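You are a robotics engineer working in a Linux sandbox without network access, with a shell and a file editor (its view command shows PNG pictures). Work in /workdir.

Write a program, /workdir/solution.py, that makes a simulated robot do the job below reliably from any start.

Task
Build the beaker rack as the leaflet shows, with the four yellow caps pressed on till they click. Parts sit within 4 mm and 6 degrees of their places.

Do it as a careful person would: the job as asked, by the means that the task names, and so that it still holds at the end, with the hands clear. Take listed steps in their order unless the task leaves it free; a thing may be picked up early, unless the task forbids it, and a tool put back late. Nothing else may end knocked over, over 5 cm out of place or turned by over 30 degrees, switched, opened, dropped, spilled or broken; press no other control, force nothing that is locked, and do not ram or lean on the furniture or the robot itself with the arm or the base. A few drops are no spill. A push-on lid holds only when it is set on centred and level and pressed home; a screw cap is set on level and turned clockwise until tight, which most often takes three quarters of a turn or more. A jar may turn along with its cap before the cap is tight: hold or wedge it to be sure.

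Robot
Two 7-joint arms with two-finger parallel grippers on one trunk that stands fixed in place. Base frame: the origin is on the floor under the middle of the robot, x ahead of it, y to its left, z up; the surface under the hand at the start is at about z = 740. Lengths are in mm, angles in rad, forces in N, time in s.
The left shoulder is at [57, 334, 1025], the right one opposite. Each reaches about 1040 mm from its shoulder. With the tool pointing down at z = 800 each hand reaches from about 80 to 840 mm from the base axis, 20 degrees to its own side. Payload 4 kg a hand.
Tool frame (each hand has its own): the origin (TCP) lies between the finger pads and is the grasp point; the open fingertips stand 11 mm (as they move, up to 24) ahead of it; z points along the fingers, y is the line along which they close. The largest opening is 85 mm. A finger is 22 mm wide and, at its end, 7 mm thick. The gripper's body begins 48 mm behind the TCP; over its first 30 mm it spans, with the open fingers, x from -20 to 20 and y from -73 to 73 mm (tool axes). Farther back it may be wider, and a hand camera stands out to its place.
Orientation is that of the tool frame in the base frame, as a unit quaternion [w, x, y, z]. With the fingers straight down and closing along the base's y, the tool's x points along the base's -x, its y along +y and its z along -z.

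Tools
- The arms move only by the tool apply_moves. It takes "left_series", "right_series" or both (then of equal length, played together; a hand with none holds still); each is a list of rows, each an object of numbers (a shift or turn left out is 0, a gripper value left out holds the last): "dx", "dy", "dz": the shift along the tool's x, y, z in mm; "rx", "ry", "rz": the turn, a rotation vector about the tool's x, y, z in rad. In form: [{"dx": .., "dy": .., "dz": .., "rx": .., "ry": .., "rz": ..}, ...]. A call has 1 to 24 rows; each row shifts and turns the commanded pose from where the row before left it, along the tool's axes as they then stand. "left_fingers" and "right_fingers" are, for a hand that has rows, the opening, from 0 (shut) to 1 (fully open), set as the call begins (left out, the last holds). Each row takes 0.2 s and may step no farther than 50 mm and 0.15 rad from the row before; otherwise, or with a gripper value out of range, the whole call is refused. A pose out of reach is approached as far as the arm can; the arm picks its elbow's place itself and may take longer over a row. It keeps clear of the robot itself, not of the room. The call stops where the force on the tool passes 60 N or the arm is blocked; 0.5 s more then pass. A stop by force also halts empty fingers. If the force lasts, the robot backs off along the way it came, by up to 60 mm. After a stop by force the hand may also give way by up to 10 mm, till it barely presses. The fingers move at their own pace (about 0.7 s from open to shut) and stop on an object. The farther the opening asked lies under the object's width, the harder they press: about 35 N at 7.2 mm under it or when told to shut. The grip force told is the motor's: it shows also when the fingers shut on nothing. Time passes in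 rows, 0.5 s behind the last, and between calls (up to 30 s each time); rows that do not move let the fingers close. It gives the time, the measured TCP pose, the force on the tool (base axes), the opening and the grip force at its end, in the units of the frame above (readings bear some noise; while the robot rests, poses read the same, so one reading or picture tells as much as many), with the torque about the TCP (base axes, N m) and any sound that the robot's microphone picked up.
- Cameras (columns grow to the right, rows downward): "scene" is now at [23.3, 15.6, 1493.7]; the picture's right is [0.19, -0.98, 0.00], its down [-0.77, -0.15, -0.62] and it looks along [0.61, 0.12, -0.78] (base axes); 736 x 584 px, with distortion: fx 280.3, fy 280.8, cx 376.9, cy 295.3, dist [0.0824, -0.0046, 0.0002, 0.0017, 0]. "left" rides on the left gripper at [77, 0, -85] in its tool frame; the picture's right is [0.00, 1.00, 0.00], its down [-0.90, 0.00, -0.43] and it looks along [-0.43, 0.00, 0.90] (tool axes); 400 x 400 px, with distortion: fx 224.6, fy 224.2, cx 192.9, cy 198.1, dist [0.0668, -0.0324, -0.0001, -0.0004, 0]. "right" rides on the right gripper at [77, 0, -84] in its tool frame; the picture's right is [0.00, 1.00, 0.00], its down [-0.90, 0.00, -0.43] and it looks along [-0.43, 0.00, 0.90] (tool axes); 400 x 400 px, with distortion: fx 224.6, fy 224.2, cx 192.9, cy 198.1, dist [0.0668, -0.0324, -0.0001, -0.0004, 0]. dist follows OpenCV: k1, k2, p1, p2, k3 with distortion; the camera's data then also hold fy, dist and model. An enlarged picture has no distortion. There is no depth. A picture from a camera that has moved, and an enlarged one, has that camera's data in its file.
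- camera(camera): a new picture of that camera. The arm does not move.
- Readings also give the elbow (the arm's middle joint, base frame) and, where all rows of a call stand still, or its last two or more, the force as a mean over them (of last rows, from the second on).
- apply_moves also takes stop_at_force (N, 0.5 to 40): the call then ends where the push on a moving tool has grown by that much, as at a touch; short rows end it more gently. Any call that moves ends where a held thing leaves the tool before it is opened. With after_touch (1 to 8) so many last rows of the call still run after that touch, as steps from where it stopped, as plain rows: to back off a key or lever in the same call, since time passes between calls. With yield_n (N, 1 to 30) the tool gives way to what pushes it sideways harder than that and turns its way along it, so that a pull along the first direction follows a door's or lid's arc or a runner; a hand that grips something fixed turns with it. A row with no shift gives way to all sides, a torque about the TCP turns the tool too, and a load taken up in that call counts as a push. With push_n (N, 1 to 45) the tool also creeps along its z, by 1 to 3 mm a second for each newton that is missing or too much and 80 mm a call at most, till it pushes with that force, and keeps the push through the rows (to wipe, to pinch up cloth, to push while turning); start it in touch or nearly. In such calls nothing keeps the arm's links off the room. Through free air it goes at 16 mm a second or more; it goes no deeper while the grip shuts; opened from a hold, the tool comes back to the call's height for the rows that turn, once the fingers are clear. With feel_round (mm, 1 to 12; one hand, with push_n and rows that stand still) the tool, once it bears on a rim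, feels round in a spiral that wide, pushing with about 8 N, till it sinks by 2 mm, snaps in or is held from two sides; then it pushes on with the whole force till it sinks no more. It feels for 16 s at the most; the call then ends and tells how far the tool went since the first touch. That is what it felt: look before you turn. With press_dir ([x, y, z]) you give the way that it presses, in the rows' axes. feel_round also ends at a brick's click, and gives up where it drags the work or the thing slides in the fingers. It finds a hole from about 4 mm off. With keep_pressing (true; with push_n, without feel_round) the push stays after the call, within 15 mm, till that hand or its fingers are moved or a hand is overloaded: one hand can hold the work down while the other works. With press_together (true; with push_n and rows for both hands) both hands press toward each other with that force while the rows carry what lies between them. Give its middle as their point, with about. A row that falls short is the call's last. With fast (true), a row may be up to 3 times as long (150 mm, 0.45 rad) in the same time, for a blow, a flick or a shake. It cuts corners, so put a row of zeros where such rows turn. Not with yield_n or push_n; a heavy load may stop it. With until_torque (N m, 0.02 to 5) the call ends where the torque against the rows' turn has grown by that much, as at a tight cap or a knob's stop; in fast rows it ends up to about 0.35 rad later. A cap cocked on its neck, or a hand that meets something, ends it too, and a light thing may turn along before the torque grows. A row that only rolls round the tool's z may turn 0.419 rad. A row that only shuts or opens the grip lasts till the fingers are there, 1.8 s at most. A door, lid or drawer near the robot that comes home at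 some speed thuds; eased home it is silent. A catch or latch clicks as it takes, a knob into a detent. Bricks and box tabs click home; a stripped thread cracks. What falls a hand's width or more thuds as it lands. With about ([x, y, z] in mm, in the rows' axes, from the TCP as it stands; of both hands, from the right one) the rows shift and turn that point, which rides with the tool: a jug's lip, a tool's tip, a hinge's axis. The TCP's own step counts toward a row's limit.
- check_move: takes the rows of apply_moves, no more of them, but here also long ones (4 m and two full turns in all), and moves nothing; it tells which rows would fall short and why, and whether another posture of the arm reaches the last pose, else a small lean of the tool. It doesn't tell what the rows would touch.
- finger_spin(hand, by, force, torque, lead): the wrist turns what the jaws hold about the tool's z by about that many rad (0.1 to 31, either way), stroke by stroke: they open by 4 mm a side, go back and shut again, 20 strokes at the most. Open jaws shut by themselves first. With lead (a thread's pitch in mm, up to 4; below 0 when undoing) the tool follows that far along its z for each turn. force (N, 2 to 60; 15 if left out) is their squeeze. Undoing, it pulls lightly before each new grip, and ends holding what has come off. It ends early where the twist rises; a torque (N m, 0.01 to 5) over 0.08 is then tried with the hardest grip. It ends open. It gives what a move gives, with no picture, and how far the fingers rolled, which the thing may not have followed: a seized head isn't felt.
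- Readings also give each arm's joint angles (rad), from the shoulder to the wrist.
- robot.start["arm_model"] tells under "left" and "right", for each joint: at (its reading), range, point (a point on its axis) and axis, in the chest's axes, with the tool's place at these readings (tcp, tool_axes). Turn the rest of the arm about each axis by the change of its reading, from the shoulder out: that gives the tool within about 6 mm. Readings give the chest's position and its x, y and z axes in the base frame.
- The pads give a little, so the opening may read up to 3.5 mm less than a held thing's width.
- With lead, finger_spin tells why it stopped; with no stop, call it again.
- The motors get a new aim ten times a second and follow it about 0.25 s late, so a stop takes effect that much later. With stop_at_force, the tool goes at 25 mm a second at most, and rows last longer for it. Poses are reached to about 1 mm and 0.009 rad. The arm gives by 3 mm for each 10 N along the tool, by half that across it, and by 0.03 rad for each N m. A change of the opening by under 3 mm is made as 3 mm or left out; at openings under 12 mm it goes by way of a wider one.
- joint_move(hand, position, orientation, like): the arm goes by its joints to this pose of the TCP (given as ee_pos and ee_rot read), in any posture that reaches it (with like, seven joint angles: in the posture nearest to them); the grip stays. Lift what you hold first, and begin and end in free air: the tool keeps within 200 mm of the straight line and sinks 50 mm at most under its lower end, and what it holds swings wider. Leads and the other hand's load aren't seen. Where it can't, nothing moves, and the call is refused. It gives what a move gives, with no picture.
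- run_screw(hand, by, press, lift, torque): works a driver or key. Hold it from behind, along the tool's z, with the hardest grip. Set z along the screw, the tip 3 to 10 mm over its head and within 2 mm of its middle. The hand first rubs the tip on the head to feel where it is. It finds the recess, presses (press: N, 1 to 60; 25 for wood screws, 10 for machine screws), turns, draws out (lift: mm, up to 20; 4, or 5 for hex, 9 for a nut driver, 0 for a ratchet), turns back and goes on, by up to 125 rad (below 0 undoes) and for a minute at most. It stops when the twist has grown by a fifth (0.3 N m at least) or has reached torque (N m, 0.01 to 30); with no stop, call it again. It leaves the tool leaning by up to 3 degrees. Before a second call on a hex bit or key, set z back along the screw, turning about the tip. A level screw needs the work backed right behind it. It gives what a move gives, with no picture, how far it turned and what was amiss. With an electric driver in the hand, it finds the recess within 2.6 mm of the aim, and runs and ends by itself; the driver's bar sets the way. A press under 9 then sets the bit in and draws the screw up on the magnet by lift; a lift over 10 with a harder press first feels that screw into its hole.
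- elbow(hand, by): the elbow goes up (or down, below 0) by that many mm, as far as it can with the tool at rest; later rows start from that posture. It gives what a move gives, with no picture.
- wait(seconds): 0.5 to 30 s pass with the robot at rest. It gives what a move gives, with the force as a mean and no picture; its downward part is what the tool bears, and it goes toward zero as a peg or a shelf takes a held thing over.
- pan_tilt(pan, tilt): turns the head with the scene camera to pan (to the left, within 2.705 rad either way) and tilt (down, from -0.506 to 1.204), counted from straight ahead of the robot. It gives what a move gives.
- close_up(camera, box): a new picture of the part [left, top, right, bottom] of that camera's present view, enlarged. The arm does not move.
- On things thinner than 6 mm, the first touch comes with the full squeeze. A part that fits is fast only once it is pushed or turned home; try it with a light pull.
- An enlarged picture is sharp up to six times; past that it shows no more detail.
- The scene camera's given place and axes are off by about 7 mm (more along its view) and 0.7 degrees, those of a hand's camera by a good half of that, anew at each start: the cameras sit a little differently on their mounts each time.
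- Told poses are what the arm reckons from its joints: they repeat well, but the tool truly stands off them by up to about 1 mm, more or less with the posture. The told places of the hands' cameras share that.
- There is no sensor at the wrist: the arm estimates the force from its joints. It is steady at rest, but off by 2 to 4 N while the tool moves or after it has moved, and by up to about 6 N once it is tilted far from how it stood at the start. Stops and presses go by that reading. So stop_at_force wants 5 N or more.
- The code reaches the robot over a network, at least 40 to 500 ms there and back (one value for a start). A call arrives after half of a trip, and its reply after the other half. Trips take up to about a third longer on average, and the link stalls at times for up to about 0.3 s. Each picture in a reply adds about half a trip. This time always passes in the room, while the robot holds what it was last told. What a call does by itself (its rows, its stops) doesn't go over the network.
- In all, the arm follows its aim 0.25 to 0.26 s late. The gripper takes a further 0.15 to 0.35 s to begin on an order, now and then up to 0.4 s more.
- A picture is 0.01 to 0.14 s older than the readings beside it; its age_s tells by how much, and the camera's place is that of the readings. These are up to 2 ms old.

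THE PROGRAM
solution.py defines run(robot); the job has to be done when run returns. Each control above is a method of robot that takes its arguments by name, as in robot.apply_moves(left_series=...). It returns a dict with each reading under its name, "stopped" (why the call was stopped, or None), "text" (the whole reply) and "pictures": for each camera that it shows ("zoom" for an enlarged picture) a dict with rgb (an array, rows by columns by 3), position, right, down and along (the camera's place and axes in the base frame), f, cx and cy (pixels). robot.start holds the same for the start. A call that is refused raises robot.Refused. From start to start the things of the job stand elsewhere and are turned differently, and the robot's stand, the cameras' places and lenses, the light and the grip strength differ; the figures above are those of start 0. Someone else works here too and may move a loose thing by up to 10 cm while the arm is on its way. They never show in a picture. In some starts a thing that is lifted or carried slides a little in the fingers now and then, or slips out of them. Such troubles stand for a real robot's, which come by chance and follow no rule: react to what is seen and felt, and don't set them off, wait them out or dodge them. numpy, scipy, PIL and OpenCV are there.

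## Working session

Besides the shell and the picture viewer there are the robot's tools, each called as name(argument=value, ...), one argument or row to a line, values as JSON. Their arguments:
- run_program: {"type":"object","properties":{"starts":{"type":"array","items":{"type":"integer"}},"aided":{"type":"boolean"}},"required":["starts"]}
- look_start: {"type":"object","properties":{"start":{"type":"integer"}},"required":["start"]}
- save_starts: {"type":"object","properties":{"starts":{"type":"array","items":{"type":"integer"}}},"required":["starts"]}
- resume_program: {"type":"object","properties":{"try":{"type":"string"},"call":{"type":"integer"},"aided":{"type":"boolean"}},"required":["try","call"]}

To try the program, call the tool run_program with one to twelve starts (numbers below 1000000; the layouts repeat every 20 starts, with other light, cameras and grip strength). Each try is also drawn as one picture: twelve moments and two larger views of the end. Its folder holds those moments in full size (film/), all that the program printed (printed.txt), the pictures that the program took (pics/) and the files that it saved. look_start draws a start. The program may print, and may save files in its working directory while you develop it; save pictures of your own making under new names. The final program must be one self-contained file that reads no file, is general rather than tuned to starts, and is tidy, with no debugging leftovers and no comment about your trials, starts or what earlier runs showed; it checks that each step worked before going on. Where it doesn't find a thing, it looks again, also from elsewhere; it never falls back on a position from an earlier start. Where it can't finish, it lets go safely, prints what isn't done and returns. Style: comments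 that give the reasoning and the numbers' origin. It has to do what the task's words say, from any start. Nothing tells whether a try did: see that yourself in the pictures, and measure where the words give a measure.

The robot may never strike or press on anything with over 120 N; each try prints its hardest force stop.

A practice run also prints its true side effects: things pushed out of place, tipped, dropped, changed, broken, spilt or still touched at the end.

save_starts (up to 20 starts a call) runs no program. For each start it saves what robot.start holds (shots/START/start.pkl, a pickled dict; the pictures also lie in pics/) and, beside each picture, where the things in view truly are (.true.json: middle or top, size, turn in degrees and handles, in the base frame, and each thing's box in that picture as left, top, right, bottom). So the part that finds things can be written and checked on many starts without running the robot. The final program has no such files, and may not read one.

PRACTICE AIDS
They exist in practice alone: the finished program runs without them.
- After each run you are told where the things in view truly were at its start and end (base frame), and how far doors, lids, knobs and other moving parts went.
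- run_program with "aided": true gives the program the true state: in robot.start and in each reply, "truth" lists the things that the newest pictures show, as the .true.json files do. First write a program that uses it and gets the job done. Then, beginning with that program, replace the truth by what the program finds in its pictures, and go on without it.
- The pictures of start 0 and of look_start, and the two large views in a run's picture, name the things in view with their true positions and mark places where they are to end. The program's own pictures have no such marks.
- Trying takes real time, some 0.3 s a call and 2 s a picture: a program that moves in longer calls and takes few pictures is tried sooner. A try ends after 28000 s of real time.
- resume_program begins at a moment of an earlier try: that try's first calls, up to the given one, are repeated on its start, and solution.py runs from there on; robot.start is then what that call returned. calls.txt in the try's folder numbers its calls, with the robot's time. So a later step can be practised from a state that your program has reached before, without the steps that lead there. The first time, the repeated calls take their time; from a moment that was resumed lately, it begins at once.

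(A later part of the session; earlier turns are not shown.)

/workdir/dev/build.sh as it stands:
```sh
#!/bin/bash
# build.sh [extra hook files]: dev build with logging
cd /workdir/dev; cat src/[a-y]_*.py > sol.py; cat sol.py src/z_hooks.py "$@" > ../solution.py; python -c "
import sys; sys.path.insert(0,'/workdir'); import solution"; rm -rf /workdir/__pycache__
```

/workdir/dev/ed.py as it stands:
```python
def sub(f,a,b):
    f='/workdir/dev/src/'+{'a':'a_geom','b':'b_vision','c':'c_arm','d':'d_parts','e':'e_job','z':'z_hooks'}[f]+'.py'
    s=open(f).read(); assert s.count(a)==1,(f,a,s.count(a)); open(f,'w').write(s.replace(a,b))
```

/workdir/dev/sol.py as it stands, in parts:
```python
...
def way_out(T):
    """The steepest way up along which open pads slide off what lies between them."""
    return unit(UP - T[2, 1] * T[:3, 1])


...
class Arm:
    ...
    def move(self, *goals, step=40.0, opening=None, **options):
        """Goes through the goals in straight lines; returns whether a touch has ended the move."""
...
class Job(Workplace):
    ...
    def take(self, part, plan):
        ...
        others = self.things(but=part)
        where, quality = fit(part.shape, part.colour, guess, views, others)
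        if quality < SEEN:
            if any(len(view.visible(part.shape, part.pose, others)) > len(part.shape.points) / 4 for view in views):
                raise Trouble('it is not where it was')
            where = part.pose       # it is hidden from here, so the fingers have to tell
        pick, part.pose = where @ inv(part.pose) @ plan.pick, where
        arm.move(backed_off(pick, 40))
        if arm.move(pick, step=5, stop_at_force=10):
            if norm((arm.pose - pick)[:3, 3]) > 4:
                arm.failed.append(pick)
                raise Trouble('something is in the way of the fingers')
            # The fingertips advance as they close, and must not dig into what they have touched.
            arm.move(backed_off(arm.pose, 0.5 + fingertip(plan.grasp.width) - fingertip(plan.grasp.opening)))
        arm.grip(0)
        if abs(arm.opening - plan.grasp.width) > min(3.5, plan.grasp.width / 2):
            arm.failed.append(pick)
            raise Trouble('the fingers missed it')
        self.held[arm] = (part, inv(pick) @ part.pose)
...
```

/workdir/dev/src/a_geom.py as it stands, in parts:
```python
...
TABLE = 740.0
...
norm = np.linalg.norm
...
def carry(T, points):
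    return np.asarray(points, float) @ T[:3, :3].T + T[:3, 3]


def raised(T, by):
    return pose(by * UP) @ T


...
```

```bash
cd /workdir/dev && ls ../runs/028_start29 ../runs/028_start29/pics | head -40; sed -n 340,344p ../runs/028_start29/calls.txt | cut -c1-600; sed -n 373,377p ../runs/028_start29/calls.txt | cut -c1-600; cat src/z_hooks.py | head -80
```

```text
../runs/028_start29:
calls.txt
film
film.png
fits.pkl
joints.txt
log.txt
pics
printed.txt
solution.py
v003.pkl
v004.pkl
v007.pkl
v009.pkl
v011.pkl
v015.pkl
v017.pkl
v019.pkl
v021.pkl
v024.pkl
v039.pkl
v040.pkl
v041.pkl
v043.pkl
v045.pkl
v048.pkl
v051.pkl
v053.pkl
v055.pkl
v057.pkl
v065.pkl
v066.pkl
v067.pkl
v070.pkl
v072.pkl
v075.pkl
v078.pkl
v080.pkl
v082.pkl
v084.pkl
340 829.4 s apply_moves
341 832.1 s apply_moves
342 834.4 s apply_moves
343 838.5 s joint_move
344 840.2 s apply_moves
373 917.7 s apply_moves
374 920.2 s apply_moves
375 922.2 s apply_moves
376 925.4 s joint_move
377 927.1 s apply_moves


# ======================================================================== development hooks
import pickle, time, traceback, builtins, os
np.set_printoptions(suppress=True, precision=1, linewidth=200)
STATE = dict(n=0, t=0, truth=None, t0=time.time(), fits=0)
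def log(*a): open('log.txt', 'a').write('%6.1f %5.0f ' % (STATE['t'], time.time() - STATE['t0']) + ' '.join(map(str, a)) + '\n')
def print(*a): log('PRINT', *a)
NAMES = {id(BASE): 'BASE', id(FRAME): 'FRAME', id(GREY): 'GREY', id(BLUE): 'BLUE', id(POST): 'POST', id(CAP): 'CAP', id(BLUE_TRIO): 'BLUE_TRIO',
         id(LEAFLET): 'LEAFLET', id(FRAME_TRAY): 'FRAME_TRAY', id(DIVIDER_TRAY): 'DIVIDER_TRAY', id(CLIPS): 'CLIPS', id(COLLARS): 'COLLARS'}
TN = dict(BASE='rack base', FRAME='top frame', GREY='lower divider', BLUE='upper divider', POST='corner post', CAP='post cap', BLUE_TRIO='upper divider')
def desc(T): s = six(T); return '%.1f %.1f %.1f | %.1f %.1f %.1f' % (*s[:3], *np.degrees(s[3:]))
def versus(name, T):
    c = [x for x in STATE['truth'] or [] if x['name'] == TN[name]]
    if not c: return ''
    x = min(c, key=lambda x: norm(T[:3, 3] - x['centre']))
    return 'ERR %s yaw %.1f tilt %.1f/%s' % (T[:3, 3] - x['centre'], wrap(np.degrees(np.arctan2(T[1, 0], T[0, 0])) - x['yaw'], 0, 90) * (name not in 'POST CAP'), np.degrees(np.arccos(np.clip(T[2, 2], -1, 1))), x['tilt'])
class Spy:
    def __init__(s, r): s.r = r; s.start = r.start; s.Refused = r.Refused; STATE['truth'] = r.start.get('truth')
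    def __getattr__(s, name):
        def call(**kw):
            o = getattr(s.r, name)(**kw); STATE['n'] += 1; STATE['t'] = o.get('time_s', STATE['t'])
            if o.get('truth'): STATE['truth'] = o['truth']
            extra = {k: str(v)[:90] for k, v in o.items() if k not in s.start and k != 'truth' and 'allow' not in k and 'mean' not in k and name != 'close_up' and 'stopped' not in k}
            if name != 'close_up' and (o['stopped'] or extra or 'stop_at_force' in kw):
                side = 'left' if 'left_series' in kw or kw.get('hand') == 'left' else 'right'
                log('  call', STATE['n'], side, o.get(side + '_ee_pos'), 'F', o.get(side + '_force'), o.get(side + '_opening'), (o['stopped'] or '')[:80], extra or '')
            for side in ('left', 'right'):
                if side + '_series' in kw: open('joints.txt', 'a').write('%d %s %s %s\n' % (STATE['n'], side, ' '.join('%.2f' % x for x in o[side + '_joint angles']), o[side + '_ee_pos']))
            return o
        return call
_vinit = View.__init__
def vinit(self, picture, mount, gains, bodies):
    _vinit(self, picture, mount, gains, bodies); self.no = STATE['n']
    d = {k: v for k, v in picture.items() if k != 'rgb'}; d['png'] = cv2.imencode('.png', picture['rgb'])[1]
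    d['gains'] = gains.copy(); d['limbs'] = [b.pose for b in bodies if b.shape is LIMB]; d['hands'] = [(a.pose, round(a.opening)) for a in STATE['job'].arms]; d['mount'] = mount; d['truth'] = STATE['truth']
    pickle.dump(d, open('v%03d.pkl' % self.no, 'wb'))
View.__init__ = vinit
def record(kind, shape, views, others, args, res, t):
    name = NAMES[id(shape)]; STATE['fits'] += 1
    pickle.dump(dict(no=STATE['fits'], kind=kind, shape=name, views=[(v.no, v.camera) for v in views], others=[(NAMES[id(b.shape)], b.pose, b.colour) for b in others],
                     args=args, res=res, truth=STATE['truth'], where=traceback.extract_stack()[-3].name), open('fits.pkl', 'ab'))
    log(' #%d' % STATE['fits'], kind, name, [v.no for v in views], 'q %.2f' % res[1], desc(res[0]), versus(name, res[0]), '%.1fs' % (time.time() - t))
_fit, _seek, _seek_base = fit, seek, seek_base
def fit(shape, colour, guess, views, others):
    t = time.time(); r = _fit(shape, colour, guess, views, others); record('fit', shape, views, others, (colour, guess.pose, guess.spread, guess.pose @ guess.pivot), r, t); return r
def seek(shape, colour, seeds, spread, views, others, hints=()):
    t = time.time(); r = _seek(shape, colour, seeds, spread, views, others, hints); record('seek', shape, views, others, (colour, seeds[:, :3, 3].mean(0), seeds[:, 0, 3].std(), spread, hints), r, t); return r
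def seek_base(view):
    t = time.time(); r = _seek_base(view); record('seek_base', BASE, [view], [], (), r, t); return r
def traced(name):
    f = getattr(Job, name)
    def g(self, *a, **k):
        t = time.time(); part = next((x for x in a if isinstance(x, Part)), None)
        if name == 'take': log('GRASP', a[1].arm.side, a[1].grasp[1:3], six(a[1].grasp.pose)[:3], (100 * a[1].pick[:3, 2]).round(), (100 * a[1].place[:3, 2]).round())
        if name != 'plan': log(name.upper(), part and part.kind.name, part and self.parts.index(part), 'call', STATE['n'])
        r = f(self, *a, **k)
        if name == 'plan' and traceback.extract_stack()[-2].name == 'install': log('PLAN', r and ('%.2f' % r.cost, r.arm.side, r.grasp[1:3], 'pick', r.pick[:3, 3], 'yaw %.0f' % np.degrees(r.arm.yaw(r.pick)), (100 * r.pick[:3, 2]).round(), 'place yaw %.0f' % np.degrees(r.arm.yaw(r.place)), (100 * r.place[:3, 2]).round()), '%.1fs' % (time.time() - t))
        if name == 'calibrate': log('MOUNTS', {k: desc(v) for k, v in self.mounts.items()}, [(100 * g).round() for g in self.gains.values()], versus('BASE', self.base.pose))
        return r
    setattr(Job, name, g)
for _n in ('calibrate', 'plan', 'take', 'insert', 'check', 'find', 'click', 'hand_over', 'lay_aside', 'nudge', 'set_down', 'clear_hands'):
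    if hasattr(Job, _n): traced(_n)
_jinit = Job.__init__
def jinit(self, robot): STATE['job'] = self; _jinit(self, robot)
Job.__init__ = jinit
_run = run
def run(robot):
    try: _run(Spy(robot))
    except Exception: log(traceback.format_exc()); builtins.print(traceback.format_exc()[-120:])
    log('END calls', STATE['n'])
    for x in STATE['truth'] or []: log('  ', x['name'], x['centre'], x['yaw'], x['tilt'])
```

```bash
cd /workdir/dev && cat fm.py; python fm.py 500 028_start29:147:0 028_start29:144:0 028_start29:144:1; grep -n "NUDGE" -A12 ../runs/028_start29/log.txt | sed -n 60,80p | cut -c1-200
```

```text
"""fm.py run fitno... : last 4-view fits drawn (one or two views each)"""
from vt import *
ims=[]
for spec in sys.argv[2:]:
    run,k,*w=spec.split(':'); d=loadfits(run)[int(k)]; sh,vs,ot=fitctx(run,d)
    for i in (w[0] if w else '1'):
        im=draw(vs[int(i)],[(sh,d['res'][0],RED)],ot,k=1); h=int(sys.argv[1]); im=cv2.resize(im,(h*im.shape[1]//im.shape[0],h),interpolation=cv2.INTER_AREA)
        cv2.putText(im,'%s#%s q%.2f'%(run[-2:],k,d['res'][1]),(2,12),0,0.45,(0,255,255),1); ims.append(im)
rows=[];r=[]
for im in ims:
    if sum(x.shape[1] for x in r)+im.shape[1]>1300: rows.append(r); r=[]
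    r.append(im)
rows.append(r); W=max(sum(x.shape[1] for x in r) for r in rows)
cv2.imwrite('/tmp/a.png',np.vstack([np.pad(np.hstack(r),((0,0),(0,W-sum(x.shape[1] for x in r)),(0,0))) for r in rows]))
236- 763.4   588   call 314 right [585.7, -237.6, 764.5] F [1.9, 1.0, -0.7] 0.0  
237- 765.1   589 FIND blue divider 3 call 315
238- 769.6   594  #136 fit BASE [317, 318, 319] q 0.59 532.1 -75.6 758.5 | -0.1 -0.1 -1.9 ERR [ 1.1  0.4 -1.5] yaw 0.1 tilt 0.2/0 0.3s
239- 786.8   605  #137 fit BLUE [321, 323, 326] q 0.81 547.3 -448.1 771.5 | -0.3 -0.2 2.7 ERR [ 0.3 -0.1 -0.5] yaw -0.3 tilt 0.3/0 0.1s
240- 786.8   605  #138 fit BLUE [321, 323, 326] q 0.74 549.1 -481.8 771.7 | -0.1 -0.1 2.6 ERR [ 0.1 -0.8 -0.3] yaw -0.4 tilt 0.2/0 0.1s
241- 786.8   608  #139 seek BLUE [321, 323, 326] q 0.82 461.2 -232.4 741.9 | 2.1 126.1 126.6 ERR [ 0.2 -0.4 -0.1] yaw -0.9 tilt 89.7/90 2.7s
242- 786.8   608  #140 fit BLUE [321, 323, 326] q 0.82 461.2 -232.4 741.9 | 2.1 126.1 126.6 ERR [ 0.2 -0.4 -0.1] yaw -0.9 tilt 89.8/90 0.2s
243- 786.8   608  #141 fit BLUE [321, 323, 326] q 0.56 461.3 -232.6 741.3 | -2.0 -127.6 124.7 ERR [ 0.3 -0.6 -0.7] yaw -1.0 tilt 91.3/90 0.2s
244- 809.9   621  #142 fit BLUE [329, 331, 333, 335] q 0.78 547.1 -448.2 771.5 | -0.3 -0.2 2.7 ERR [ 0.1 -0.2 -0.5] yaw -0.3 tilt 0.4/0 0.2s
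245- 809.9   621  #143 fit BLUE [329, 331, 333, 335] q 0.69 548.6 -482.1 771.8 | -0.1 -0.1 2.8 ERR [-0.4 -1.1 -0.2] yaw -0.2 tilt 0.2/0 0.1s
```

View /tmp/a.png

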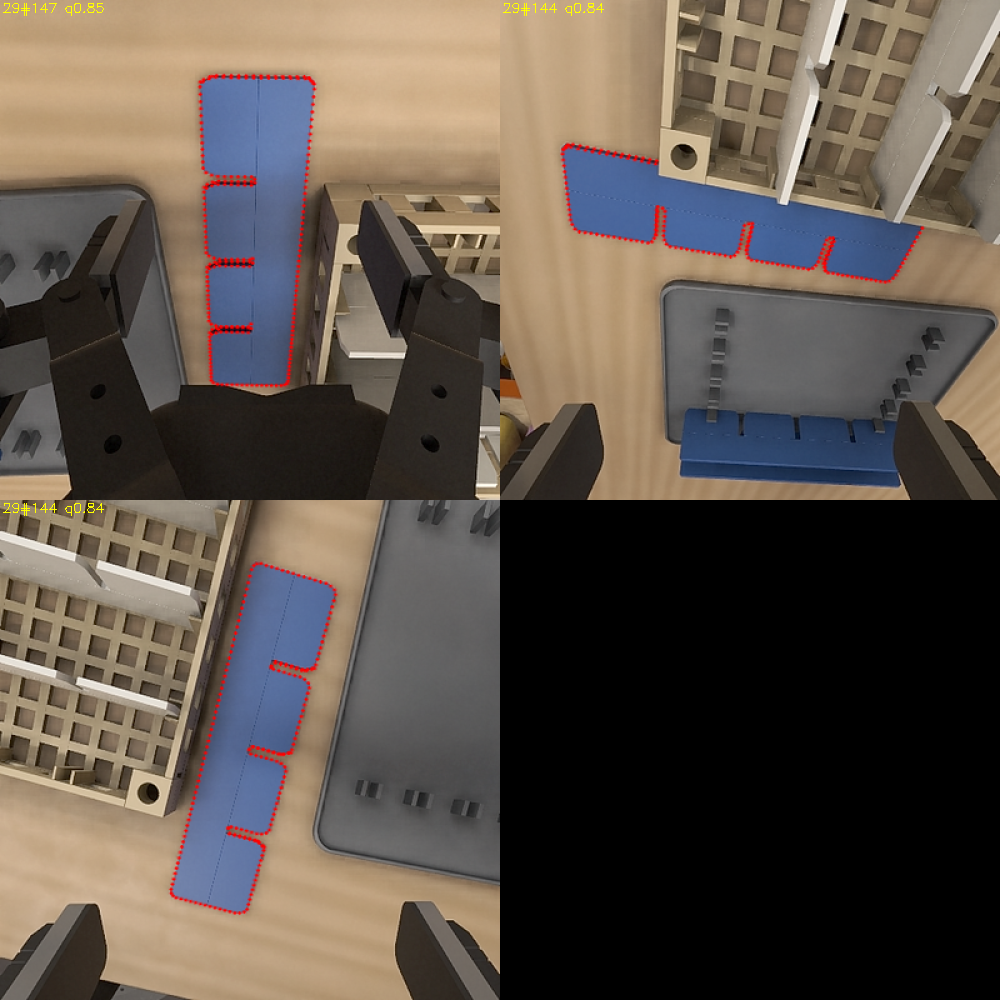

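```bash
cd /workdir/dev && cat > /tmp/p.py <<'EOF'
from ed import sub
sub('e', """        if arm.move(pick, step=5, stop_at_force=10):
            if norm((arm.pose - pick)[:3, 3]) > 4:
""", """        # A divider that lies flat is only 4 mm high, so the fingers go on till they feel the table.
        flat = carry(part.pose, part.shape.corners)[:, 2].max() < TABLE + 8
        if arm.move(raised(pick, -10 * flat), step=5, stop_at_force=10):
            if (arm.pose - pick)[:3, 3] @ way_out(pick) > 4:
""")
EOF
python - < /tmp/p.py && ./build.sh && cat src/a_geom.py
```

```text
"""Builds the beaker rack: three grey dividers, three blue ones, four posts, the top frame, four caps.

Every part has a solid model, and its pose is found by fitting the model's edges to pictures. Each
part goes through one loop: locate it, take it, measure it again in the hand just above its place,
lower it till it touches, let go, and look whether it sits. A part that has slid, has been moved or
has fallen merely enters that loop in another pose. Lengths are in mm and angles in rad; poses are
4 x 4 matrices in the robot's base frame.
"""
from collections import namedtuple
from contextlib import suppress
from copy import copy
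from functools import lru_cache
from itertools import product

import cv2
import numpy as np
from scipy.optimize import least_squares
from scipy.spatial import ConvexHull
from scipy.spatial.transform import Rotation

TABLE = 740.0
UP = np.array([0.0, 0.0, 1.0])
inv = np.linalg.inv
norm = np.linalg.norm
RNG = np.random.default_rng(0)


# ---------------------------------------------------------------------------------------- poses

def pose(shift=(0, 0, 0), turn=(0, 0, 0)):
    """A pose from a shift and a rotation vector; rows of them give a stack of poses."""
    shift, turn = np.broadcast_arrays(np.asarray(shift, float), np.asarray(turn, float))
    out = np.zeros(shift.shape[:-1] + (4, 4))
    out[..., :3, :3] = Rotation.from_rotvec(turn.copy()).as_matrix()
    out[..., :3, 3] = shift
    out[..., 3, 3] = 1
    return out


def six(T):
    """The shift and rotation vector of a pose, as six numbers."""
    return np.concatenate([T[..., :3, 3], Rotation.from_matrix(T[..., :3, :3]).as_rotvec()], axis=-1)


def carry(T, points):
    return np.asarray(points, float) @ T[:3, :3].T + T[:3, 3]


def raised(T, by):
    return pose(by * UP) @ T


def unit(v):
    return v / (norm(v, axis=-1, keepdims=True) + 1e-12)


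def wrap(angle, middle=0.0, period=2 * np.pi):
    return (angle - middle + period / 2) % period + middle - period / 2


def spun(T, towards):
    """The pose(s) turned about their own z so that their x leans as far as it can `towards`."""
    out = T.copy()
    out[..., :3, 1] = unit(np.cross(T[..., :3, 2], towards + np.array([1e-6, 2e-6, 0])))
    out[..., :3, 0] = np.cross(out[..., :3, 1], T[..., :3, 2])
    return out


# --------------------------------------------------------------------------------- solid models

def box(xs, ys, zs):
    return np.array(list(product(xs, ys, zs)), float)


def ring(radius, z, count=12):
    angles = (np.arange(count) + 0.5) * 2 * np.pi / count
    return np.c_[radius * np.cos(angles), radius * np.sin(angles), np.full(count, z)]


def fourfold(solids):
    return [carry(pose(turn=k * np.pi / 2 * UP), solid) for k in range(4) for solid in solids]


def circle_edge(centre, radius, faces, count):
    """Edge samples on a level circle. Its two faces look out (0), up (90), in (180) or down (-90 degrees)."""
    return [(centre + radius * r, np.cross(UP, r), *(np.cos(a) * r + np.sin(a) * UP for a in np.radians(faces)),
             2 * np.pi * radius / count) for r in ring(1, 0, count)]


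class Shape:
    """A rigid thing as a union of convex solids, with sample points along its edges.

    A sample is its point, the edge's direction, the normals of the two faces that meet there, and
    the length of edge that it stands for.
    """
    is_round = False

    def __init__(self, solids, more_edges=(), spacing=4.0):
        self.solids, self.spacing = solids, spacing
        self.corners = np.vstack(solids)
        self.outermost = self.corners[ConvexHull(self.corners).vertices]
        self.radius = norm(self.corners, axis=1).max()
        self.hulls = [ConvexHull(solid) for solid in solids]
        faces = [np.unique(hull.equations.round(6) + 0.0, axis=0) for hull in self.hulls]
        self.planes = np.vstack(faces)
        self.first = np.cumsum([0] + [len(f) for f in faces[:-1]])
        samples = self.edge_samples() + list(more_edges)
        self.points, self.tangents, self.normals_a, self.normals_b, self.lengths = map(np.array, zip(*samples))
        self.flip = pose(2 * self.points[:, 2].mean() * UP, (np.pi, 0, 0))      # turns it over on the spot
        squares = (self.points ** 2).mean(0)
        self.levers = np.sqrt(squares.sum() - squares)      # how far a turn of 1 rad about each axis moves the edges

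    def edge_samples(self):
        samples = []
        for hull in self.hulls:
            for i, neighbours in enumerate(hull.neighbors):
                for j in neighbours[neighbours > i]:
                    a, b = hull.equations[i, :3], hull.equations[j, :3]
                    if a @ b > 0.999:
                        continue
                    p, q = hull.points[np.intersect1d(hull.simplices[i], hull.simplices[j])]
                    count = int(np.ceil(norm(q - p) / self.spacing))
                    samples += [(p + (q - p) * (k + 0.5) / count, unit(q - p), a, b, norm(q - p) / count)
                                for k in range(count)]
        # A sample that also lies on a second solid is on a seam, not on an edge.
        touched = (self.distances(np.array([s[0] for s in samples])) < 0.05).sum(axis=1)
        return [s for s, count in zip(samples, touched) if count == 1]

    def distances(self, points):
        """How far each point is outside each solid (a lower bound; negative inside)."""
        return np.maximum.reduceat(points @ self.planes[:, :3].T + self.planes[:, 3], self.first, axis=1)

    def lowest(self, poses):
        """The height of the shape's lowest point, at each of these poses."""
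        return (poses[..., 2, :3] @ self.outermost.T).min(-1) + poses[..., 2, 3]

    def hides(self, eye, points, grow):
        """Whether the shape, grown by so much, cuts the line from the eye to each point."""
        height = self.planes[:, :3] @ eye + self.planes[:, 3] - grow
        rate = (points - eye) @ self.planes[:, :3].T + 1e-9
        crossing = -height / rate
        enter = np.maximum.reduceat(np.where(rate < 0, crossing, 0), self.first, axis=1)
        leave = np.minimum.reduceat(np.where(rate > 0, crossing, 1), self.first, axis=1)
        return ((enter > 0) & (enter < np.minimum(leave, 1))).any(axis=1)    # the camera's own case has enter = 0


class RoundShape(Shape):
    """A turned part, from sections (radius, z, radius, z) and visible circles. It is drawn with its x towards the eye."""
    is_round = True

    def __init__(self, sections, rims):
        self.sections = sections
        solids = [np.vstack([ring(r0, z0), ring(r1, z1)]) for r0, z0, r1, z1 in sections]
        super().__init__(solids, [s for r, z, *faces in rims for s in circle_edge(z * UP, r, faces, 16)])

    def edge_samples(self):
        samples, front = [], np.array([1.0, 0, 0])
        for (r0, z0, r1, z1), side in product(self.sections, (-1, 1)):
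            p, q = np.array([0, side * r0, z0]), np.array([0, side * r1, z1])
            count = int(np.ceil(norm(q - p) / 2.5))
            lean = np.array([0, 1e-3 * side, 0])
            samples += [(p + (q - p) * (k + 0.5) / count, unit(q - p), lean + front, lean - front, norm(q - p) / count)
                        for k in range(count)]
        return samples


# The kit's measures, in mm, as read off enlarged pictures. Each model's origin is its middle.
PITCH = 57.0        # from slot to slot
CORNER = 108.0      # from the rack's middle to a post, along each axis
CORNERS = [np.array([x, y, 0]) * CORNER for x, y in ((1, -1), (-1, -1), (1, 1), (-1, 1))]


def divider_shape(slots_up):
    """228 x 4 x 56, with three slots 5.2 wide and half as deep as the plate, and chamfered lead-ins."""
    side = 1 if slots_up else -1
    end_cut = {1: 3, -1: 6}     # the upper corners are cut back by 3 mm, the lower ones by 6

    def plate(x0, x1, half, cut0, cut1):
        outline = [(x0, 0), (x1, 0), (x0, 28 - cut0), (x0 + 3, 28), (x1, 28 - cut1), (x1 - 3, 28)]
        return np.array([(x, y, half * z) for x, z in outline for y in (-2, 2)], float)

    bounds = [-114] + [x + d for x in (-PITCH, 0, PITCH) for d in (-2.6, 2.6)] + [114]
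    cuts = [end_cut[side]] + [6] * 6 + [end_cut[side]]
    teeth = [plate(*bounds[k:k + 2], side, *cuts[k:k + 2]) for k in range(0, 8, 2)]
    return Shape(teeth + [plate(-114, 114, -side, end_cut[-side], end_cut[-side])])


def square_shape(half_height, wall, hole, more=()):
    """240 mm square: four walls between 24 mm corner blocks, each of which has a hole."""
    zs = (-half_height, half_height)
    side = [box((120 - wall, 120), (-96, 96), zs), box((96, 120), (96, 120), zs), *more]
    return Shape(fourfold(side), [s for c in CORNERS for s in circle_edge(c + half_height * UP, hole, (90, 180), 20)])


RIBS = [box((107, 115), (y + 2.6 * s, y + 6.1 * s), (-15, 20)) for y in (-PITCH, 0, PITCH) for s in (-1, 1)]
BASE = square_shape(20, 5, 6.5, RIBS)
FRAME = square_shape(10, 10, 5.5)
GREY, BLUE = divider_shape(True), divider_shape(False)
POST = RoundShape([(4.25, -48.5, 6, -45.5), (6, -45.5, 6, -28.5), (9, -28.5, 9, 16.5), (5, 16.5, 5, 43.5),
                   (5, 43.5, 2, 48.5)], [(4.25, -48.5, 0, -90), (9, -28.5, 0, -90), (9, 16.5, 0, 90), (2, 48.5, 0, 90)])
# Only the hole, a seam and the chamfer tell a cap's top from its underside.
CAP = RoundShape([(11, -8.5, 11, 6.5), (11, 6.5, 9, 8.5)],
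                 [(5.4, -8.5, -90, -90), (11, -8.5, 0, -90), (11, 3.5, 0, 0), (11, 6.5, 0, 45), (9, 8.5, 45, 90)])

# What the kit comes on. The dividers stand 34 mm apart in clips; the posts stand in a row of collars
# inside the frame, opposite a row of caps. These layouts only tell where to look first.
CLIP_ROWS = 34.0 * np.array([2.5, 1.5, 0.5, -0.5, -1.5, -2.5])
TRAY_ROWS = (66.0, 22.0, -22.0, -66.0)


def tray_shapes(x, y, fittings):
    """A tray's floor, and apart from it its rim and fittings, whose edges a search has to ignore."""
    section = np.array([(-6, 0), (6, 0), (-6, 4), (6, 4), (-3, 9), (1, 9)])
    rim = [np.array([(s * (x + d), end, z) for d, z in section for end in (-y, y)], float) for s in (-1, 1)]
    rim += [np.array([(end, s * (y + d), z) for d, z in section for end in (-x, x)], float) for s in (-1, 1)]
    return Shape([box((-x, x), (-y, y), (0, 4))]), Shape(rim + fittings)


DIVIDER_TRAY, CLIPS = tray_shapes(135, 117, [box((x - 6, x + 6), (y - 6, y + 6), (4, 20)) for x in (-87, 87) for y in CLIP_ROWS])
FRAME_TRAY, COLLARS = tray_shapes(142, 142, [np.vstack([ring(10, 4), ring(10, 16)]) + [35, y, 0] for y in TRAY_ROWS])
BLUE_TRIO = Shape([solid + [0, y, 0] for solid in BLUE.solids for y in (-34, 0, 34)])
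# The leaflet leans back at about 45 degrees from as little as 135 mm behind the base's middle.
LEAFLET = Shape([box((132 + 20 * k, 400), (-330, 330), (24 * k, 24 * k + 24)) for k in range(10)], spacing=20)


def fingertip(opening):
    """How far the fingertips stand ahead of the TCP: they swing on 57 mm links, from 11 to 24 mm."""
    return np.sqrt(57 ** 2 - (opening / 2 - 5) ** 2) - 32.5


@lru_cache(maxsize=None)
def hand_shape(opening):
    """The gripper, its camera and the wrist, in the tool frame; drawn over pictures and a little stout."""
    y, tip = opening / 2, fingertip(opening)

    def link(half_width, outline):
        return np.array([(x, y_, z) for x in (-half_width, half_width) for y_, z in outline], float)

    pad = [(x, y_, z) for x, z in ((7, tip), (11, tip - 4), (11, tip - 38)) for y_ in (y, y + 7)]
    finger = [np.array(pad + [(-x, y_, z) for x, y_, z in pad]),
              link(8, [(y + 7, tip - 2), (y + 12, tip - 7), (y + 7, tip - 38), (y + 14, tip - 38)]),
              link(19.5, [(y + 1, tip - 41), (y + 13, tip - 38), (y + 32, tip - 47), (6, -78), (60, -95),
                          (56 + y * 0.4, -85 + y * 0.3)])]
    return Shape(finger + [f * [1, -1, 1] for f in finger] + [
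        np.vstack([box((-20, 20), (-30, 30), (-66,)), ring(41, -85), ring(46, -150)]),
        np.vstack([ring(49, -135), ring(49, -320)]),
        box((45, 100), (-19, 19), (-125, -88)),     # the camera
        box((20, 75), (-50, 50), (-175, -140)),     # its bracket
        box((-75, -35), (-20, 20), (-120, -80))])   # the box opposite


LIMB = Shape([np.vstack([ring(85, -250), ring(85, 250)])], spacing=100)     # an upper arm or a forearm


class Body:
    """A shape at a pose."""

    def __init__(self, shape, where, colour=''):
        self.shape, self.pose, self.colour = shape, where, colour

    def distance(self, points):
        return self.shape.distances(carry(inv(self.pose), points)).min(axis=1)

    def hides(self, eye, points, grow):
        back = inv(self.pose)
        return self.shape.hides(carry(back, eye), carry(back, points), grow)
```

run_program(
  starts=[37,38,39,23,25,32,34,35],
  aided=true,
)

```text
start 37: the program ran to its end; ended at 490 s after 300 calls; force stops 0; side effects: none; picture: runs/029_start37/film.png
truly, at the start (base frame, mm): rack base middle [634.0, -44.0, 760.0], turned -84.0 degrees; lower divider middle [584.0, -233.0, 772.0], turned 3.0 degrees; upper divider middle [589.0, -335.0, 772.0], turned 3.0 degrees; lower divider middle [586.0, -267.0, 772.0], turned 3.0 degrees; upper divider middle [591.0, -369.0, 772.0], turned 3.0 degrees; lower divider middle [587.0, -301.0, 772.0], turned 3.0 degrees; upper divider middle [593.0, -403.0, 772.0], turned 3.0 degrees; top frame middle [623.0, 255.0, 754.0], turned -92.0 degrees; corner post middle [660.0, 320.0, 792.0], turned -92.0 degrees; corner post middle [659.0, 276.0, 792.0], turned -92.0 degrees; corner post middle [658.0, 232.0, 792.0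], turned -92.0 degrees; corner post middle [656.0, 188.0, 792.0], turned -92.0 degrees; post cap middle [590.0, 322.0, 752.0], turned 88.0 degrees; post cap middle [589.0, 278.0, 752.0], turned 88.0 degrees; post cap middle [588.0, 234.0, 752.0], turned 88.0 degrees; post cap middle [587.0, 190.0, 752.0], turned 88.0 degrees
truly, at the end (base frame, mm): rack base middle [635.0, -44.0, 760.0], turned -84.0 degrees; lower divider middle [691.0, -38.0, 773.0], turned 96.0 degrees; upper divider middle [628.0, 12.0, 773.0], turned 7.0 degrees; lower divider middle [635.0, -45.0, 773.0], turned 96.0 degrees; upper divider middle [634.0, -44.0, 773.0], turned 6.0 degrees; lower divider middle [578.0, -51.0, 773.0], turned 96.0 degrees; upper divider middle [642.0, -101.0, 773.0], turned 7.0 degrees; top frame middle [635.0, -44.0, 835.0], turned -84.0 degrees; corner post middle [754.0, -140.0, 808.0], turned -95.0 degrees; corner post middle [539.0, -163.0, 808.0], turned -118.0 degrees; corner post middle [730.0, 75.0, 808.0], turned -75.0 degrees; corner post middle [516.0, 51.0, 808.0], turned -117.0 degrees; post cap middle [754.0, -140.0, 854.0], turned 59.0 degrees; post cap middle [539.0, -163.0, 854.0], turned 59.0 degrees; post cap middle [730.0, 75.0, 854.0], turned 120.0 degrees; post cap middle [516.0, 51.0, 854.0], turned 89.0 degrees

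start 38: the program ran to its end; ended at 549 s after 330 calls; force stops 0; side effects: none; picture: runs/029_start38/film.png
truly, at the start (base frame, mm): rack base middle [539.0, 8.0, 760.0], turned -92.0 degrees; lower divider middle [538.0, -216.0, 772.0], turned -13.0 degrees; upper divider middle [515.0, -315.0, 772.0], turned -13.0 degrees; lower divider middle [530.0, -249.0, 772.0], turned -13.0 degrees; upper divider middle [507.0, -348.0, 772.0], turned -13.0 degrees; lower divider middle [522.0, -282.0, 772.0], turned -13.0 degrees; upper divider middle [499.0, -381.0, 772.0], turned -13.0 degrees; top frame middle [519.0, 304.0, 754.0], turned -93.0 degrees; corner post middle [557.0, 368.0, 792.0], turned -93.0 degrees; corner post middle [555.0, 325.0, 792.0], turned -93.0 degrees; corner post middle [552.0, 281.0, 792.0], turned -93.0 degrees; corner post middle [550.0, 237.0, 792.0], turned -93.0 degrees; post cap middle [487.0, 372.0, 752.0], turned 87.0 degrees; post cap middle [485.0, 328.0, 752.0], turned 87.0 degrees; post cap middle [483.0, 284.0, 752.0], turned 87.0 degrees; post cap middle [480.0, 240.0, 752.0], turned 87.0 degrees
truly, at the end (base frame, mm): rack base middle [540.0, 8.0, 760.0], turned -92.0 degrees; lower divider middle [596.0, 6.0, 773.0], turned 87.0 degrees; upper divider middle [542.0, 65.0, 773.0], turned -2.0 degrees; lower divider middle [540.0, 8.0, 773.0], turned 87.0 degrees; upper divider middle [540.0, 8.0, 773.0], turned -2.0 degrees; lower divider middle [483.0, 10.0, 773.0], turned 87.0 degrees; upper divider middle [537.0, -49.0, 773.0], turned -2.0 degrees; top frame middle [541.0, 9.0, 835.0], turned -92.0 degrees; corner post middle [643.0, -104.0, 808.0], turned -93.0 degrees; corner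 post middle [428.0, -95.0, 808.0], turned -108.0 degrees; corner post middle [652.0, 112.0, 808.0], turned -78.0 degrees; corner post middle [437.0, 120.0, 808.0], turned -107.0 degrees; post cap middle [643.0, -104.0, 854.0], turned 72.0 degrees; post cap middle [428.0, -95.0, 854.0], turned 65.0 degrees; post cap middle [653.0, 112.0, 854.0], turned 88.0 degrees; post cap middle [437.0, 120.0, 854.0], turned 72.0 degrees

start 39: the program ran to its end; ended at 515 s after 299 calls; force stops 0; side effects: none; picture: runs/029_start39/film.png
truly, at the start (base frame, mm): rack base middle [561.0, 28.0, 760.0], turned -90.0 degrees; lower divider middle [521.0, -169.0, 772.0], turned 13.0 degrees; upper divider middle [545.0, -269.0, 772.0], turned 13.0 degrees; lower divider middle [529.0, -202.0, 772.0], turned 13.0 degrees; upper divider middle [552.0, -302.0, 772.0], turned 13.0 degrees; lower divider middle [537.0, -236.0, 772.0], turned 13.0 degrees; upper divider middle [560.0, -335.0, 772.0], turned 13.0 degrees; top frame middle [561.0, 341.0, 754.0], turned -92.0 degrees; corner post middle [599.0, 406.0, 792.0], turned -92.0 degrees; corner post middle [597.0, 362.0, 792.0], turned -92.0 degrees; corner post middle [595.0, 318.0, 792.0], turned -92.0 degrees; corner post middle [593.0, 274.0, 792.0], turned -92.0 degrees; post cap middle [529.0, 409.0, 752.0], turned 88.0 degrees; post cap middle [527.0, 365.0, 752.0], turned 88.0 degrees; post cap middle [525.0, 321.0, 752.0], turned 88.0 degrees; post cap middle [523.0, 277.0, 752.0], turned 88.0 degrees
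truly, at the end (base frame, mm): rack base middle [561.0, 28.0, 760.0], turned -90.0 degrees; lower divider middle [619.0, 28.0, 773.0], turned 90.0 degrees; upper divider middle [562.0, 84.0, 773.0], turned 0.0 degrees; lower divider middle [562.0, 27.0, 773.0], turned 90.0 degrees; upper divider middle [562.0, 28.0, 773.0], turned 0.0 degrees; lower divider middle [505.0, 28.0, 773.0], turned 90.0 degrees; upper divider middle [563.0, -29.0, 773.0], turned 0.0 degrees; top frame middle [562.0, 27.0, 835.0], turned -90.0 degrees; corner post middle [670.0, -80.0, 808.0], turned -92.0 degrees; corner post middle [454.0, -81.0, 808.0], turned -107.0 degrees; corner post middle [670.0, 136.0, 808.0], turned -77.0 degrees; corner post middle [453.0, 135.0, 808.0], turned -107.0 degrees; post cap middle [670.0, -80.0, 854.0], turned 74.0 degrees; post cap middle [454.0, -81.0, 854.0], turned 58.0 degrees; post cap middle [670.0, 136.0, 854.0], turned 118.0 degrees; post cap middle [453.0, 135.0, 854.0], turned 71.0 degrees

start 23: the program ran to its end; ended at 851 s after 439 calls; force stops 0; side effects: none; picture: runs/029_start23/film.png
truly, at the start (base frame, mm): rack base middle [574.0, 1.0, 760.0], turned -91.0 degrees; lower divider middle [575.0, -188.0, 772.0], turned -10.0 degrees; upper divider middle [558.0, -289.0, 772.0], turned -10.0 degrees; lower divider middle [569.0, -222.0, 772.0], turned -10.0 degrees; upper divider middle [552.0, -322.0, 772.0], turned -10.0 degrees; lower divider middle [564.0, -255.0, 772.0], turned -10.0 degrees; upper divider middle [546.0, -356.0, 772.0], turned -10.0 degrees; top frame middle [566.0, 294.0, 754.0], turned -94.0 degrees; corner post middle [605.0, 357.0, 792.0], turned -94.0 degrees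; corner post middle [602.0, 313.0, 792.0], turned -94.0 degrees; corner post middle [599.0, 269.0, 792.0], turned -94.0 degrees; corner post middle [596.0, 226.0, 792.0], turned -94.0 degrees; post cap middle [536.0, 362.0, 752.0], turned 86.0 degrees; post cap middle [532.0, 318.0, 752.0], turned 86.0 degrees; post cap middle [529.0, 275.0, 752.0], turned 86.0 degrees; post cap middle [526.0, 231.0, 752.0], turned 86.0 degrees
truly, at the end (base frame, mm): rack base middle [574.0, 1.0, 760.0], turned -90.0 degrees; lower divider middle [631.0, 0.0, 773.0], turned 89.0 degrees; upper divider middle [575.0, 58.0, 773.0], turned -1.0 degrees; lower divider middle [574.0, 1.0, 773.0], turned 89.0 degrees; upper divider middle [574.0, 1.0, 773.0], turned 0.0 degrees; lower divider middle [517.0, 1.0, 773.0], turned 89.0 degrees; upper divider middle [573.0, -57.0, 773.0], turned 0.0 degrees; top frame middle [574.0, 0.0, 835.0], turned -90.0 degrees; corner post middle [681.0, -108.0, 808.0], turned -94.0 degrees; corner post middle [465.0, -106.0, 808.0], turned -102.0 degrees; corner post middle [683.0, 108.0, 808.0], turned -79.0 degrees; corner post middle [467.0, 110.0, 808.0], turned -109.0 degrees; post cap middle [681.0, -108.0, 854.0], turned 67.0 degrees; post cap middle [465.0, -106.0, 854.0], turned 147.0 degrees; post cap middle [683.0, 108.0, 854.0], turned 116.0 degrees; post cap middle [467.0, 110.0, 854.0], turned 71.0 degrees

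start 25: the program ran to its end; ended at 533 s after 307 calls; force stops 0; side effects: none; picture: runs/029_start25/film.png
truly, at the start (base frame, mm): rack base middle [564.0, -108.0, 760.0], turned 1.0 degrees; lower divider middle [590.0, -309.0, 772.0], turned -10.0 degrees; upper divider middle [573.0, -410.0, 772.0], turned -10.0 degrees; lower divider middle [584.0, -343.0, 772.0], turned -10.0 degrees; upper divider middle [567.0, -443.0, 772.0], turned -10.0 degrees; lower divider middle [578.0, -376.0, 772.0], turned -10.0 degrees; upper divider middle [561.0, -477.0, 772.0], turned -10.0 degrees; top frame middle [560.0, 200.0, 754.0], turned -90.0 degrees; corner post middle [595.0, 266.0, 792.0], turned -90.0 degrees; corner post middle [595.0, 222.0, 792.0], turned -90.0 degrees; corner post middle [595.0, 178.0, 792.0], turned -90.0 degrees; corner post middle [595.0, 134.0, 792.0], turned -90.0 degrees; post cap middle [525.0, 266.0, 752.0], turned 90.0 degrees; post cap middle [525.0, 222.0, 752.0], turned 90.0 degrees; post cap middle [525.0, 178.0, 752.0], turned 90.0 degrees; post cap middle [525.0, 134.0, 752.0], turned 90.0 degrees
truly, at the end (base frame, mm): rack base middle [565.0, -108.0, 760.0], turned 1.0 degrees; lower divider middle [622.0, -107.0, 773.0], turned 91.0 degrees; upper divider middle [564.0, -51.0, 773.0], turned 1.0 degrees; lower divider middle [565.0, -108.0, 773.0], turned 91.0 degrees; upper divider middle [565.0, -108.0, 773.0], turned 1.0 degrees; lower divider middle [508.0, -110.0, 773.0], turned 91.0 degrees; upper divider middle [567.0, -166.0, 773.0], turned 1.0 degrees; top frame middle [566.0, -109.0, 835.0], turned -89.0 degrees; corner post middle [675.0, -214.0, 808.0], turned -90.0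 degrees; corner post middle [459.0, -219.0, 808.0], turned -105.0 degrees; corner post middle [670.0, 2.0, 808.0], turned -91.0 degrees; corner post middle [455.0, -3.0, 808.0], turned -105.0 degrees; post cap middle [675.0, -214.0, 854.0], turned 64.0 degrees; post cap middle [459.0, -219.0, 854.0], turned 44.0 degrees; post cap middle [670.0, 2.0, 854.0], turned 76.0 degrees; post cap middle [455.0, -3.0, 854.0], turned 75.0 degrees

start 32: the program ran to its end; ended at 489 s after 299 calls; force stops 0; side effects: none; picture: runs/029_start32/film.png
truly, at the start (base frame, mm): rack base middle [593.0, -11.0, 760.0], turned -91.0 degrees; lower divider middle [544.0, -206.0, 772.0], turned 10.0 degrees; upper divider middle [562.0, -306.0, 772.0], turned 10.0 degrees; lower divider middle [550.0, -239.0, 772.0], turned 10.0 degrees; upper divider middle [568.0, -340.0, 772.0], turned 10.0 degrees; lower divider middle [556.0, -273.0, 772.0], turned 10.0 degrees; upper divider middle [573.0, -373.0, 772.0], turned 10.0 degrees; top frame middle [560.0, 300.0, 754.0], turned -90.0 degrees; corner post middle [595.0, 366.0, 792.0], turned -90.0 degrees; corner post middle [595.0, 322.0, 792.0], turned -90.0 degrees; corner post middle [595.0, 278.0, 792.0], turned -90.0 degrees; corner post middle [595.0, 234.0, 792.0], turned -90.0 degrees; post cap middle [525.0, 366.0, 752.0], turned 90.0 degrees; post cap middle [525.0, 322.0, 752.0], turned 90.0 degrees; post cap middle [525.0, 278.0, 752.0], turned 90.0 degrees; post cap middle [525.0, 234.0, 752.0], turned 90.0 degrees
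truly, at the end (base frame, mm): rack base middle [595.0, -11.0, 760.0], turned -92.0 degrees; lower divider middle [652.0, -12.0, 773.0], turned 88.0 degrees; upper divider middle [596.0, 47.0, 773.0], turned -2.0 degrees; lower divider middle [595.0, -10.0, 773.0], turned 88.0 degrees; upper divider middle [595.0, -11.0, 773.0], turned -2.0 degrees; lower divider middle [538.0, -9.0, 773.0], turned 88.0 degrees; upper divider middle [593.0, -67.0, 773.0], turned -2.0 degrees; top frame middle [595.0, -11.0, 835.0], turned -92.0 degrees; corner post middle [699.0, -122.0, 808.0], turned -87.0 degrees; corner post middle [483.0, -115.0, 808.0], turned -103.0 degrees; corner post middle [706.0, 94.0, 808.0], turned -80.0 degrees; corner post middle [491.0, 101.0, 808.0], turned -125.0 degrees; post cap middle [699.0, -122.0, 854.0], turned 79.0 degrees; post cap middle [483.0, -115.0, 854.0], turned 77.0 degrees; post cap middle [706.0, 94.0, 854.0], turned 69.0 degrees; post cap middle [491.0, 101.0, 854.0], turned 75.0 degrees

start 34: the program ran to its end; ended at 475 s after 296 calls; force stops 0; side effects: none; picture: runs/029_start34/film.png
truly, at the start (base frame, mm): rack base middle [538.0, -62.0, 760.0], turned -89.0 degrees; lower divider middle [521.0, -266.0, 772.0], turned -5.0 degrees; upper divider middle [513.0, -367.0, 772.0], turned -5.0 degrees; lower divider middle [518.0, -300.0, 772.0], turned -5.0 degrees; upper divider middle [510.0, -401.0, 772.0], turned -5.0 degrees; lower divider middle [516.0, -334.0, 772.0], turned -5.0 degrees; upper divider middle [507.0, -435.0, 772.0], turned -5.0 degrees; top frame middle [514.0, 255.0, 754.0], turned -90.0 degrees; corner post middle [549.0, 321.0, 792.0], turned -90.0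 degrees; corner post middle [549.0, 277.0, 792.0], turned -90.0 degrees; corner post middle [549.0, 233.0, 792.0], turned -90.0 degrees; corner post middle [549.0, 189.0, 792.0], turned -90.0 degrees; post cap middle [479.0, 321.0, 752.0], turned 90.0 degrees; post cap middle [479.0, 277.0, 752.0], turned 90.0 degrees; post cap middle [479.0, 233.0, 752.0], turned 90.0 degrees; post cap middle [479.0, 189.0, 752.0], turned 90.0 degrees
truly, at the end (base frame, mm): rack base middle [538.0, -63.0, 760.0], turned -89.0 degrees; lower divider middle [596.0, -62.0, 773.0], turned 91.0 degrees; upper divider middle [538.0, -6.0, 773.0], turned 1.0 degrees; lower divider middle [538.0, -63.0, 773.0], turned 91.0 degrees; upper divider middle [539.0, -63.0, 773.0], turned 1.0 degrees; lower divider middle [481.0, -64.0, 773.0], turned 91.0 degrees; upper divider middle [540.0, -120.0, 773.0], turned 1.0 degrees; top frame middle [539.0, -63.0, 835.0], turned -89.0 degrees; corner post middle [649.0, -168.0, 808.0], turned -92.0 degrees; corner post middle [433.0, -173.0, 808.0], turned -106.0 degrees; corner post middle [644.0, 47.0, 808.0], turned -75.0 degrees; corner post middle [428.0, 42.0, 808.0], turned -103.0 degrees; post cap middle [649.0, -168.0, 854.0], turned 62.0 degrees; post cap middle [433.0, -174.0, 855.0], turned 61.0 degrees; post cap middle [644.0, 47.0, 854.0], turned 91.0 degrees; post cap middle [428.0, 42.0, 854.0], turned 63.0 degrees

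start 35: the program ran to its end; ended at 627 s after 329 calls; force stops 0; side effects: none; picture: runs/029_start35/film.png
truly, at the start (base frame, mm): rack base middle [469.0, -98.0, 760.0], turned -91.0 degrees; lower divider middle [412.0, -312.0, 772.0], turned 16.0 degrees; upper divider middle [439.0, -410.0, 772.0], turned 16.0 degrees; lower divider middle [421.0, -345.0, 772.0], turned 16.0 degrees; upper divider middle [449.0, -443.0, 772.0], turned 16.0 degrees; lower divider middle [430.0, -378.0, 772.0], turned 16.0 degrees; upper divider middle [458.0, -476.0, 772.0], turned 16.0 degrees; top frame middle [476.0, 201.0, 754.0], turned -95.0 degrees; corner post middle [516.0, 263.0, 792.0], turned -95.0 degrees; corner post middle [512.0, 220.0, 792.0], turned -95.0 degrees; corner post middle [508.0, 176.0, 792.0], turned -95.0 degrees; corner post middle [505.0, 132.0, 792.0], turned -95.0 degrees; post cap middle [447.0, 270.0, 752.0], turned 85.0 degrees; post cap middle [443.0, 226.0, 752.0], turned 85.0 degrees; post cap middle [439.0, 182.0, 752.0], turned 85.0 degrees; post cap middle [435.0, 138.0, 752.0], turned 85.0 degrees
truly, at the end (base frame, mm): rack base middle [469.0, -98.0, 760.0], turned -91.0 degrees; lower divider middle [526.0, -99.0, 773.0], turned 89.0 degrees; upper divider middle [471.0, -41.0, 773.0], turned -1.0 degrees; lower divider middle [469.0, -98.0, 773.0], turned 89.0 degrees; upper divider middle [470.0, -98.0, 773.0], turned -1.0 degrees; lower divider middle [412.0, -97.0, 773.0], turned 89.0 degrees; upper divider middle [468.0, -154.0, 773.0], turned -1.0 degrees; top frame middle [470.0, -98.0, 835.0], turned -91.0 degrees; corner post middle [575.0, -208.0, 808.0], turned -100.0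 degrees; corner post middle [359.0, -204.0, 808.0], turned -110.0 degrees; corner post middle [580.0, 8.0, 808.0], turned -79.0 degrees; corner post middle [364.0, 12.0, 808.0], turned -110.0 degrees; post cap middle [575.0, -208.0, 855.0], turned 80.0 degrees; post cap middle [360.0, -204.0, 855.0], turned 55.0 degrees; post cap middle [580.0, 8.0, 854.0], turned 56.0 degrees; post cap middle [364.0, 12.0, 854.0], turned 56.0 degrees
```

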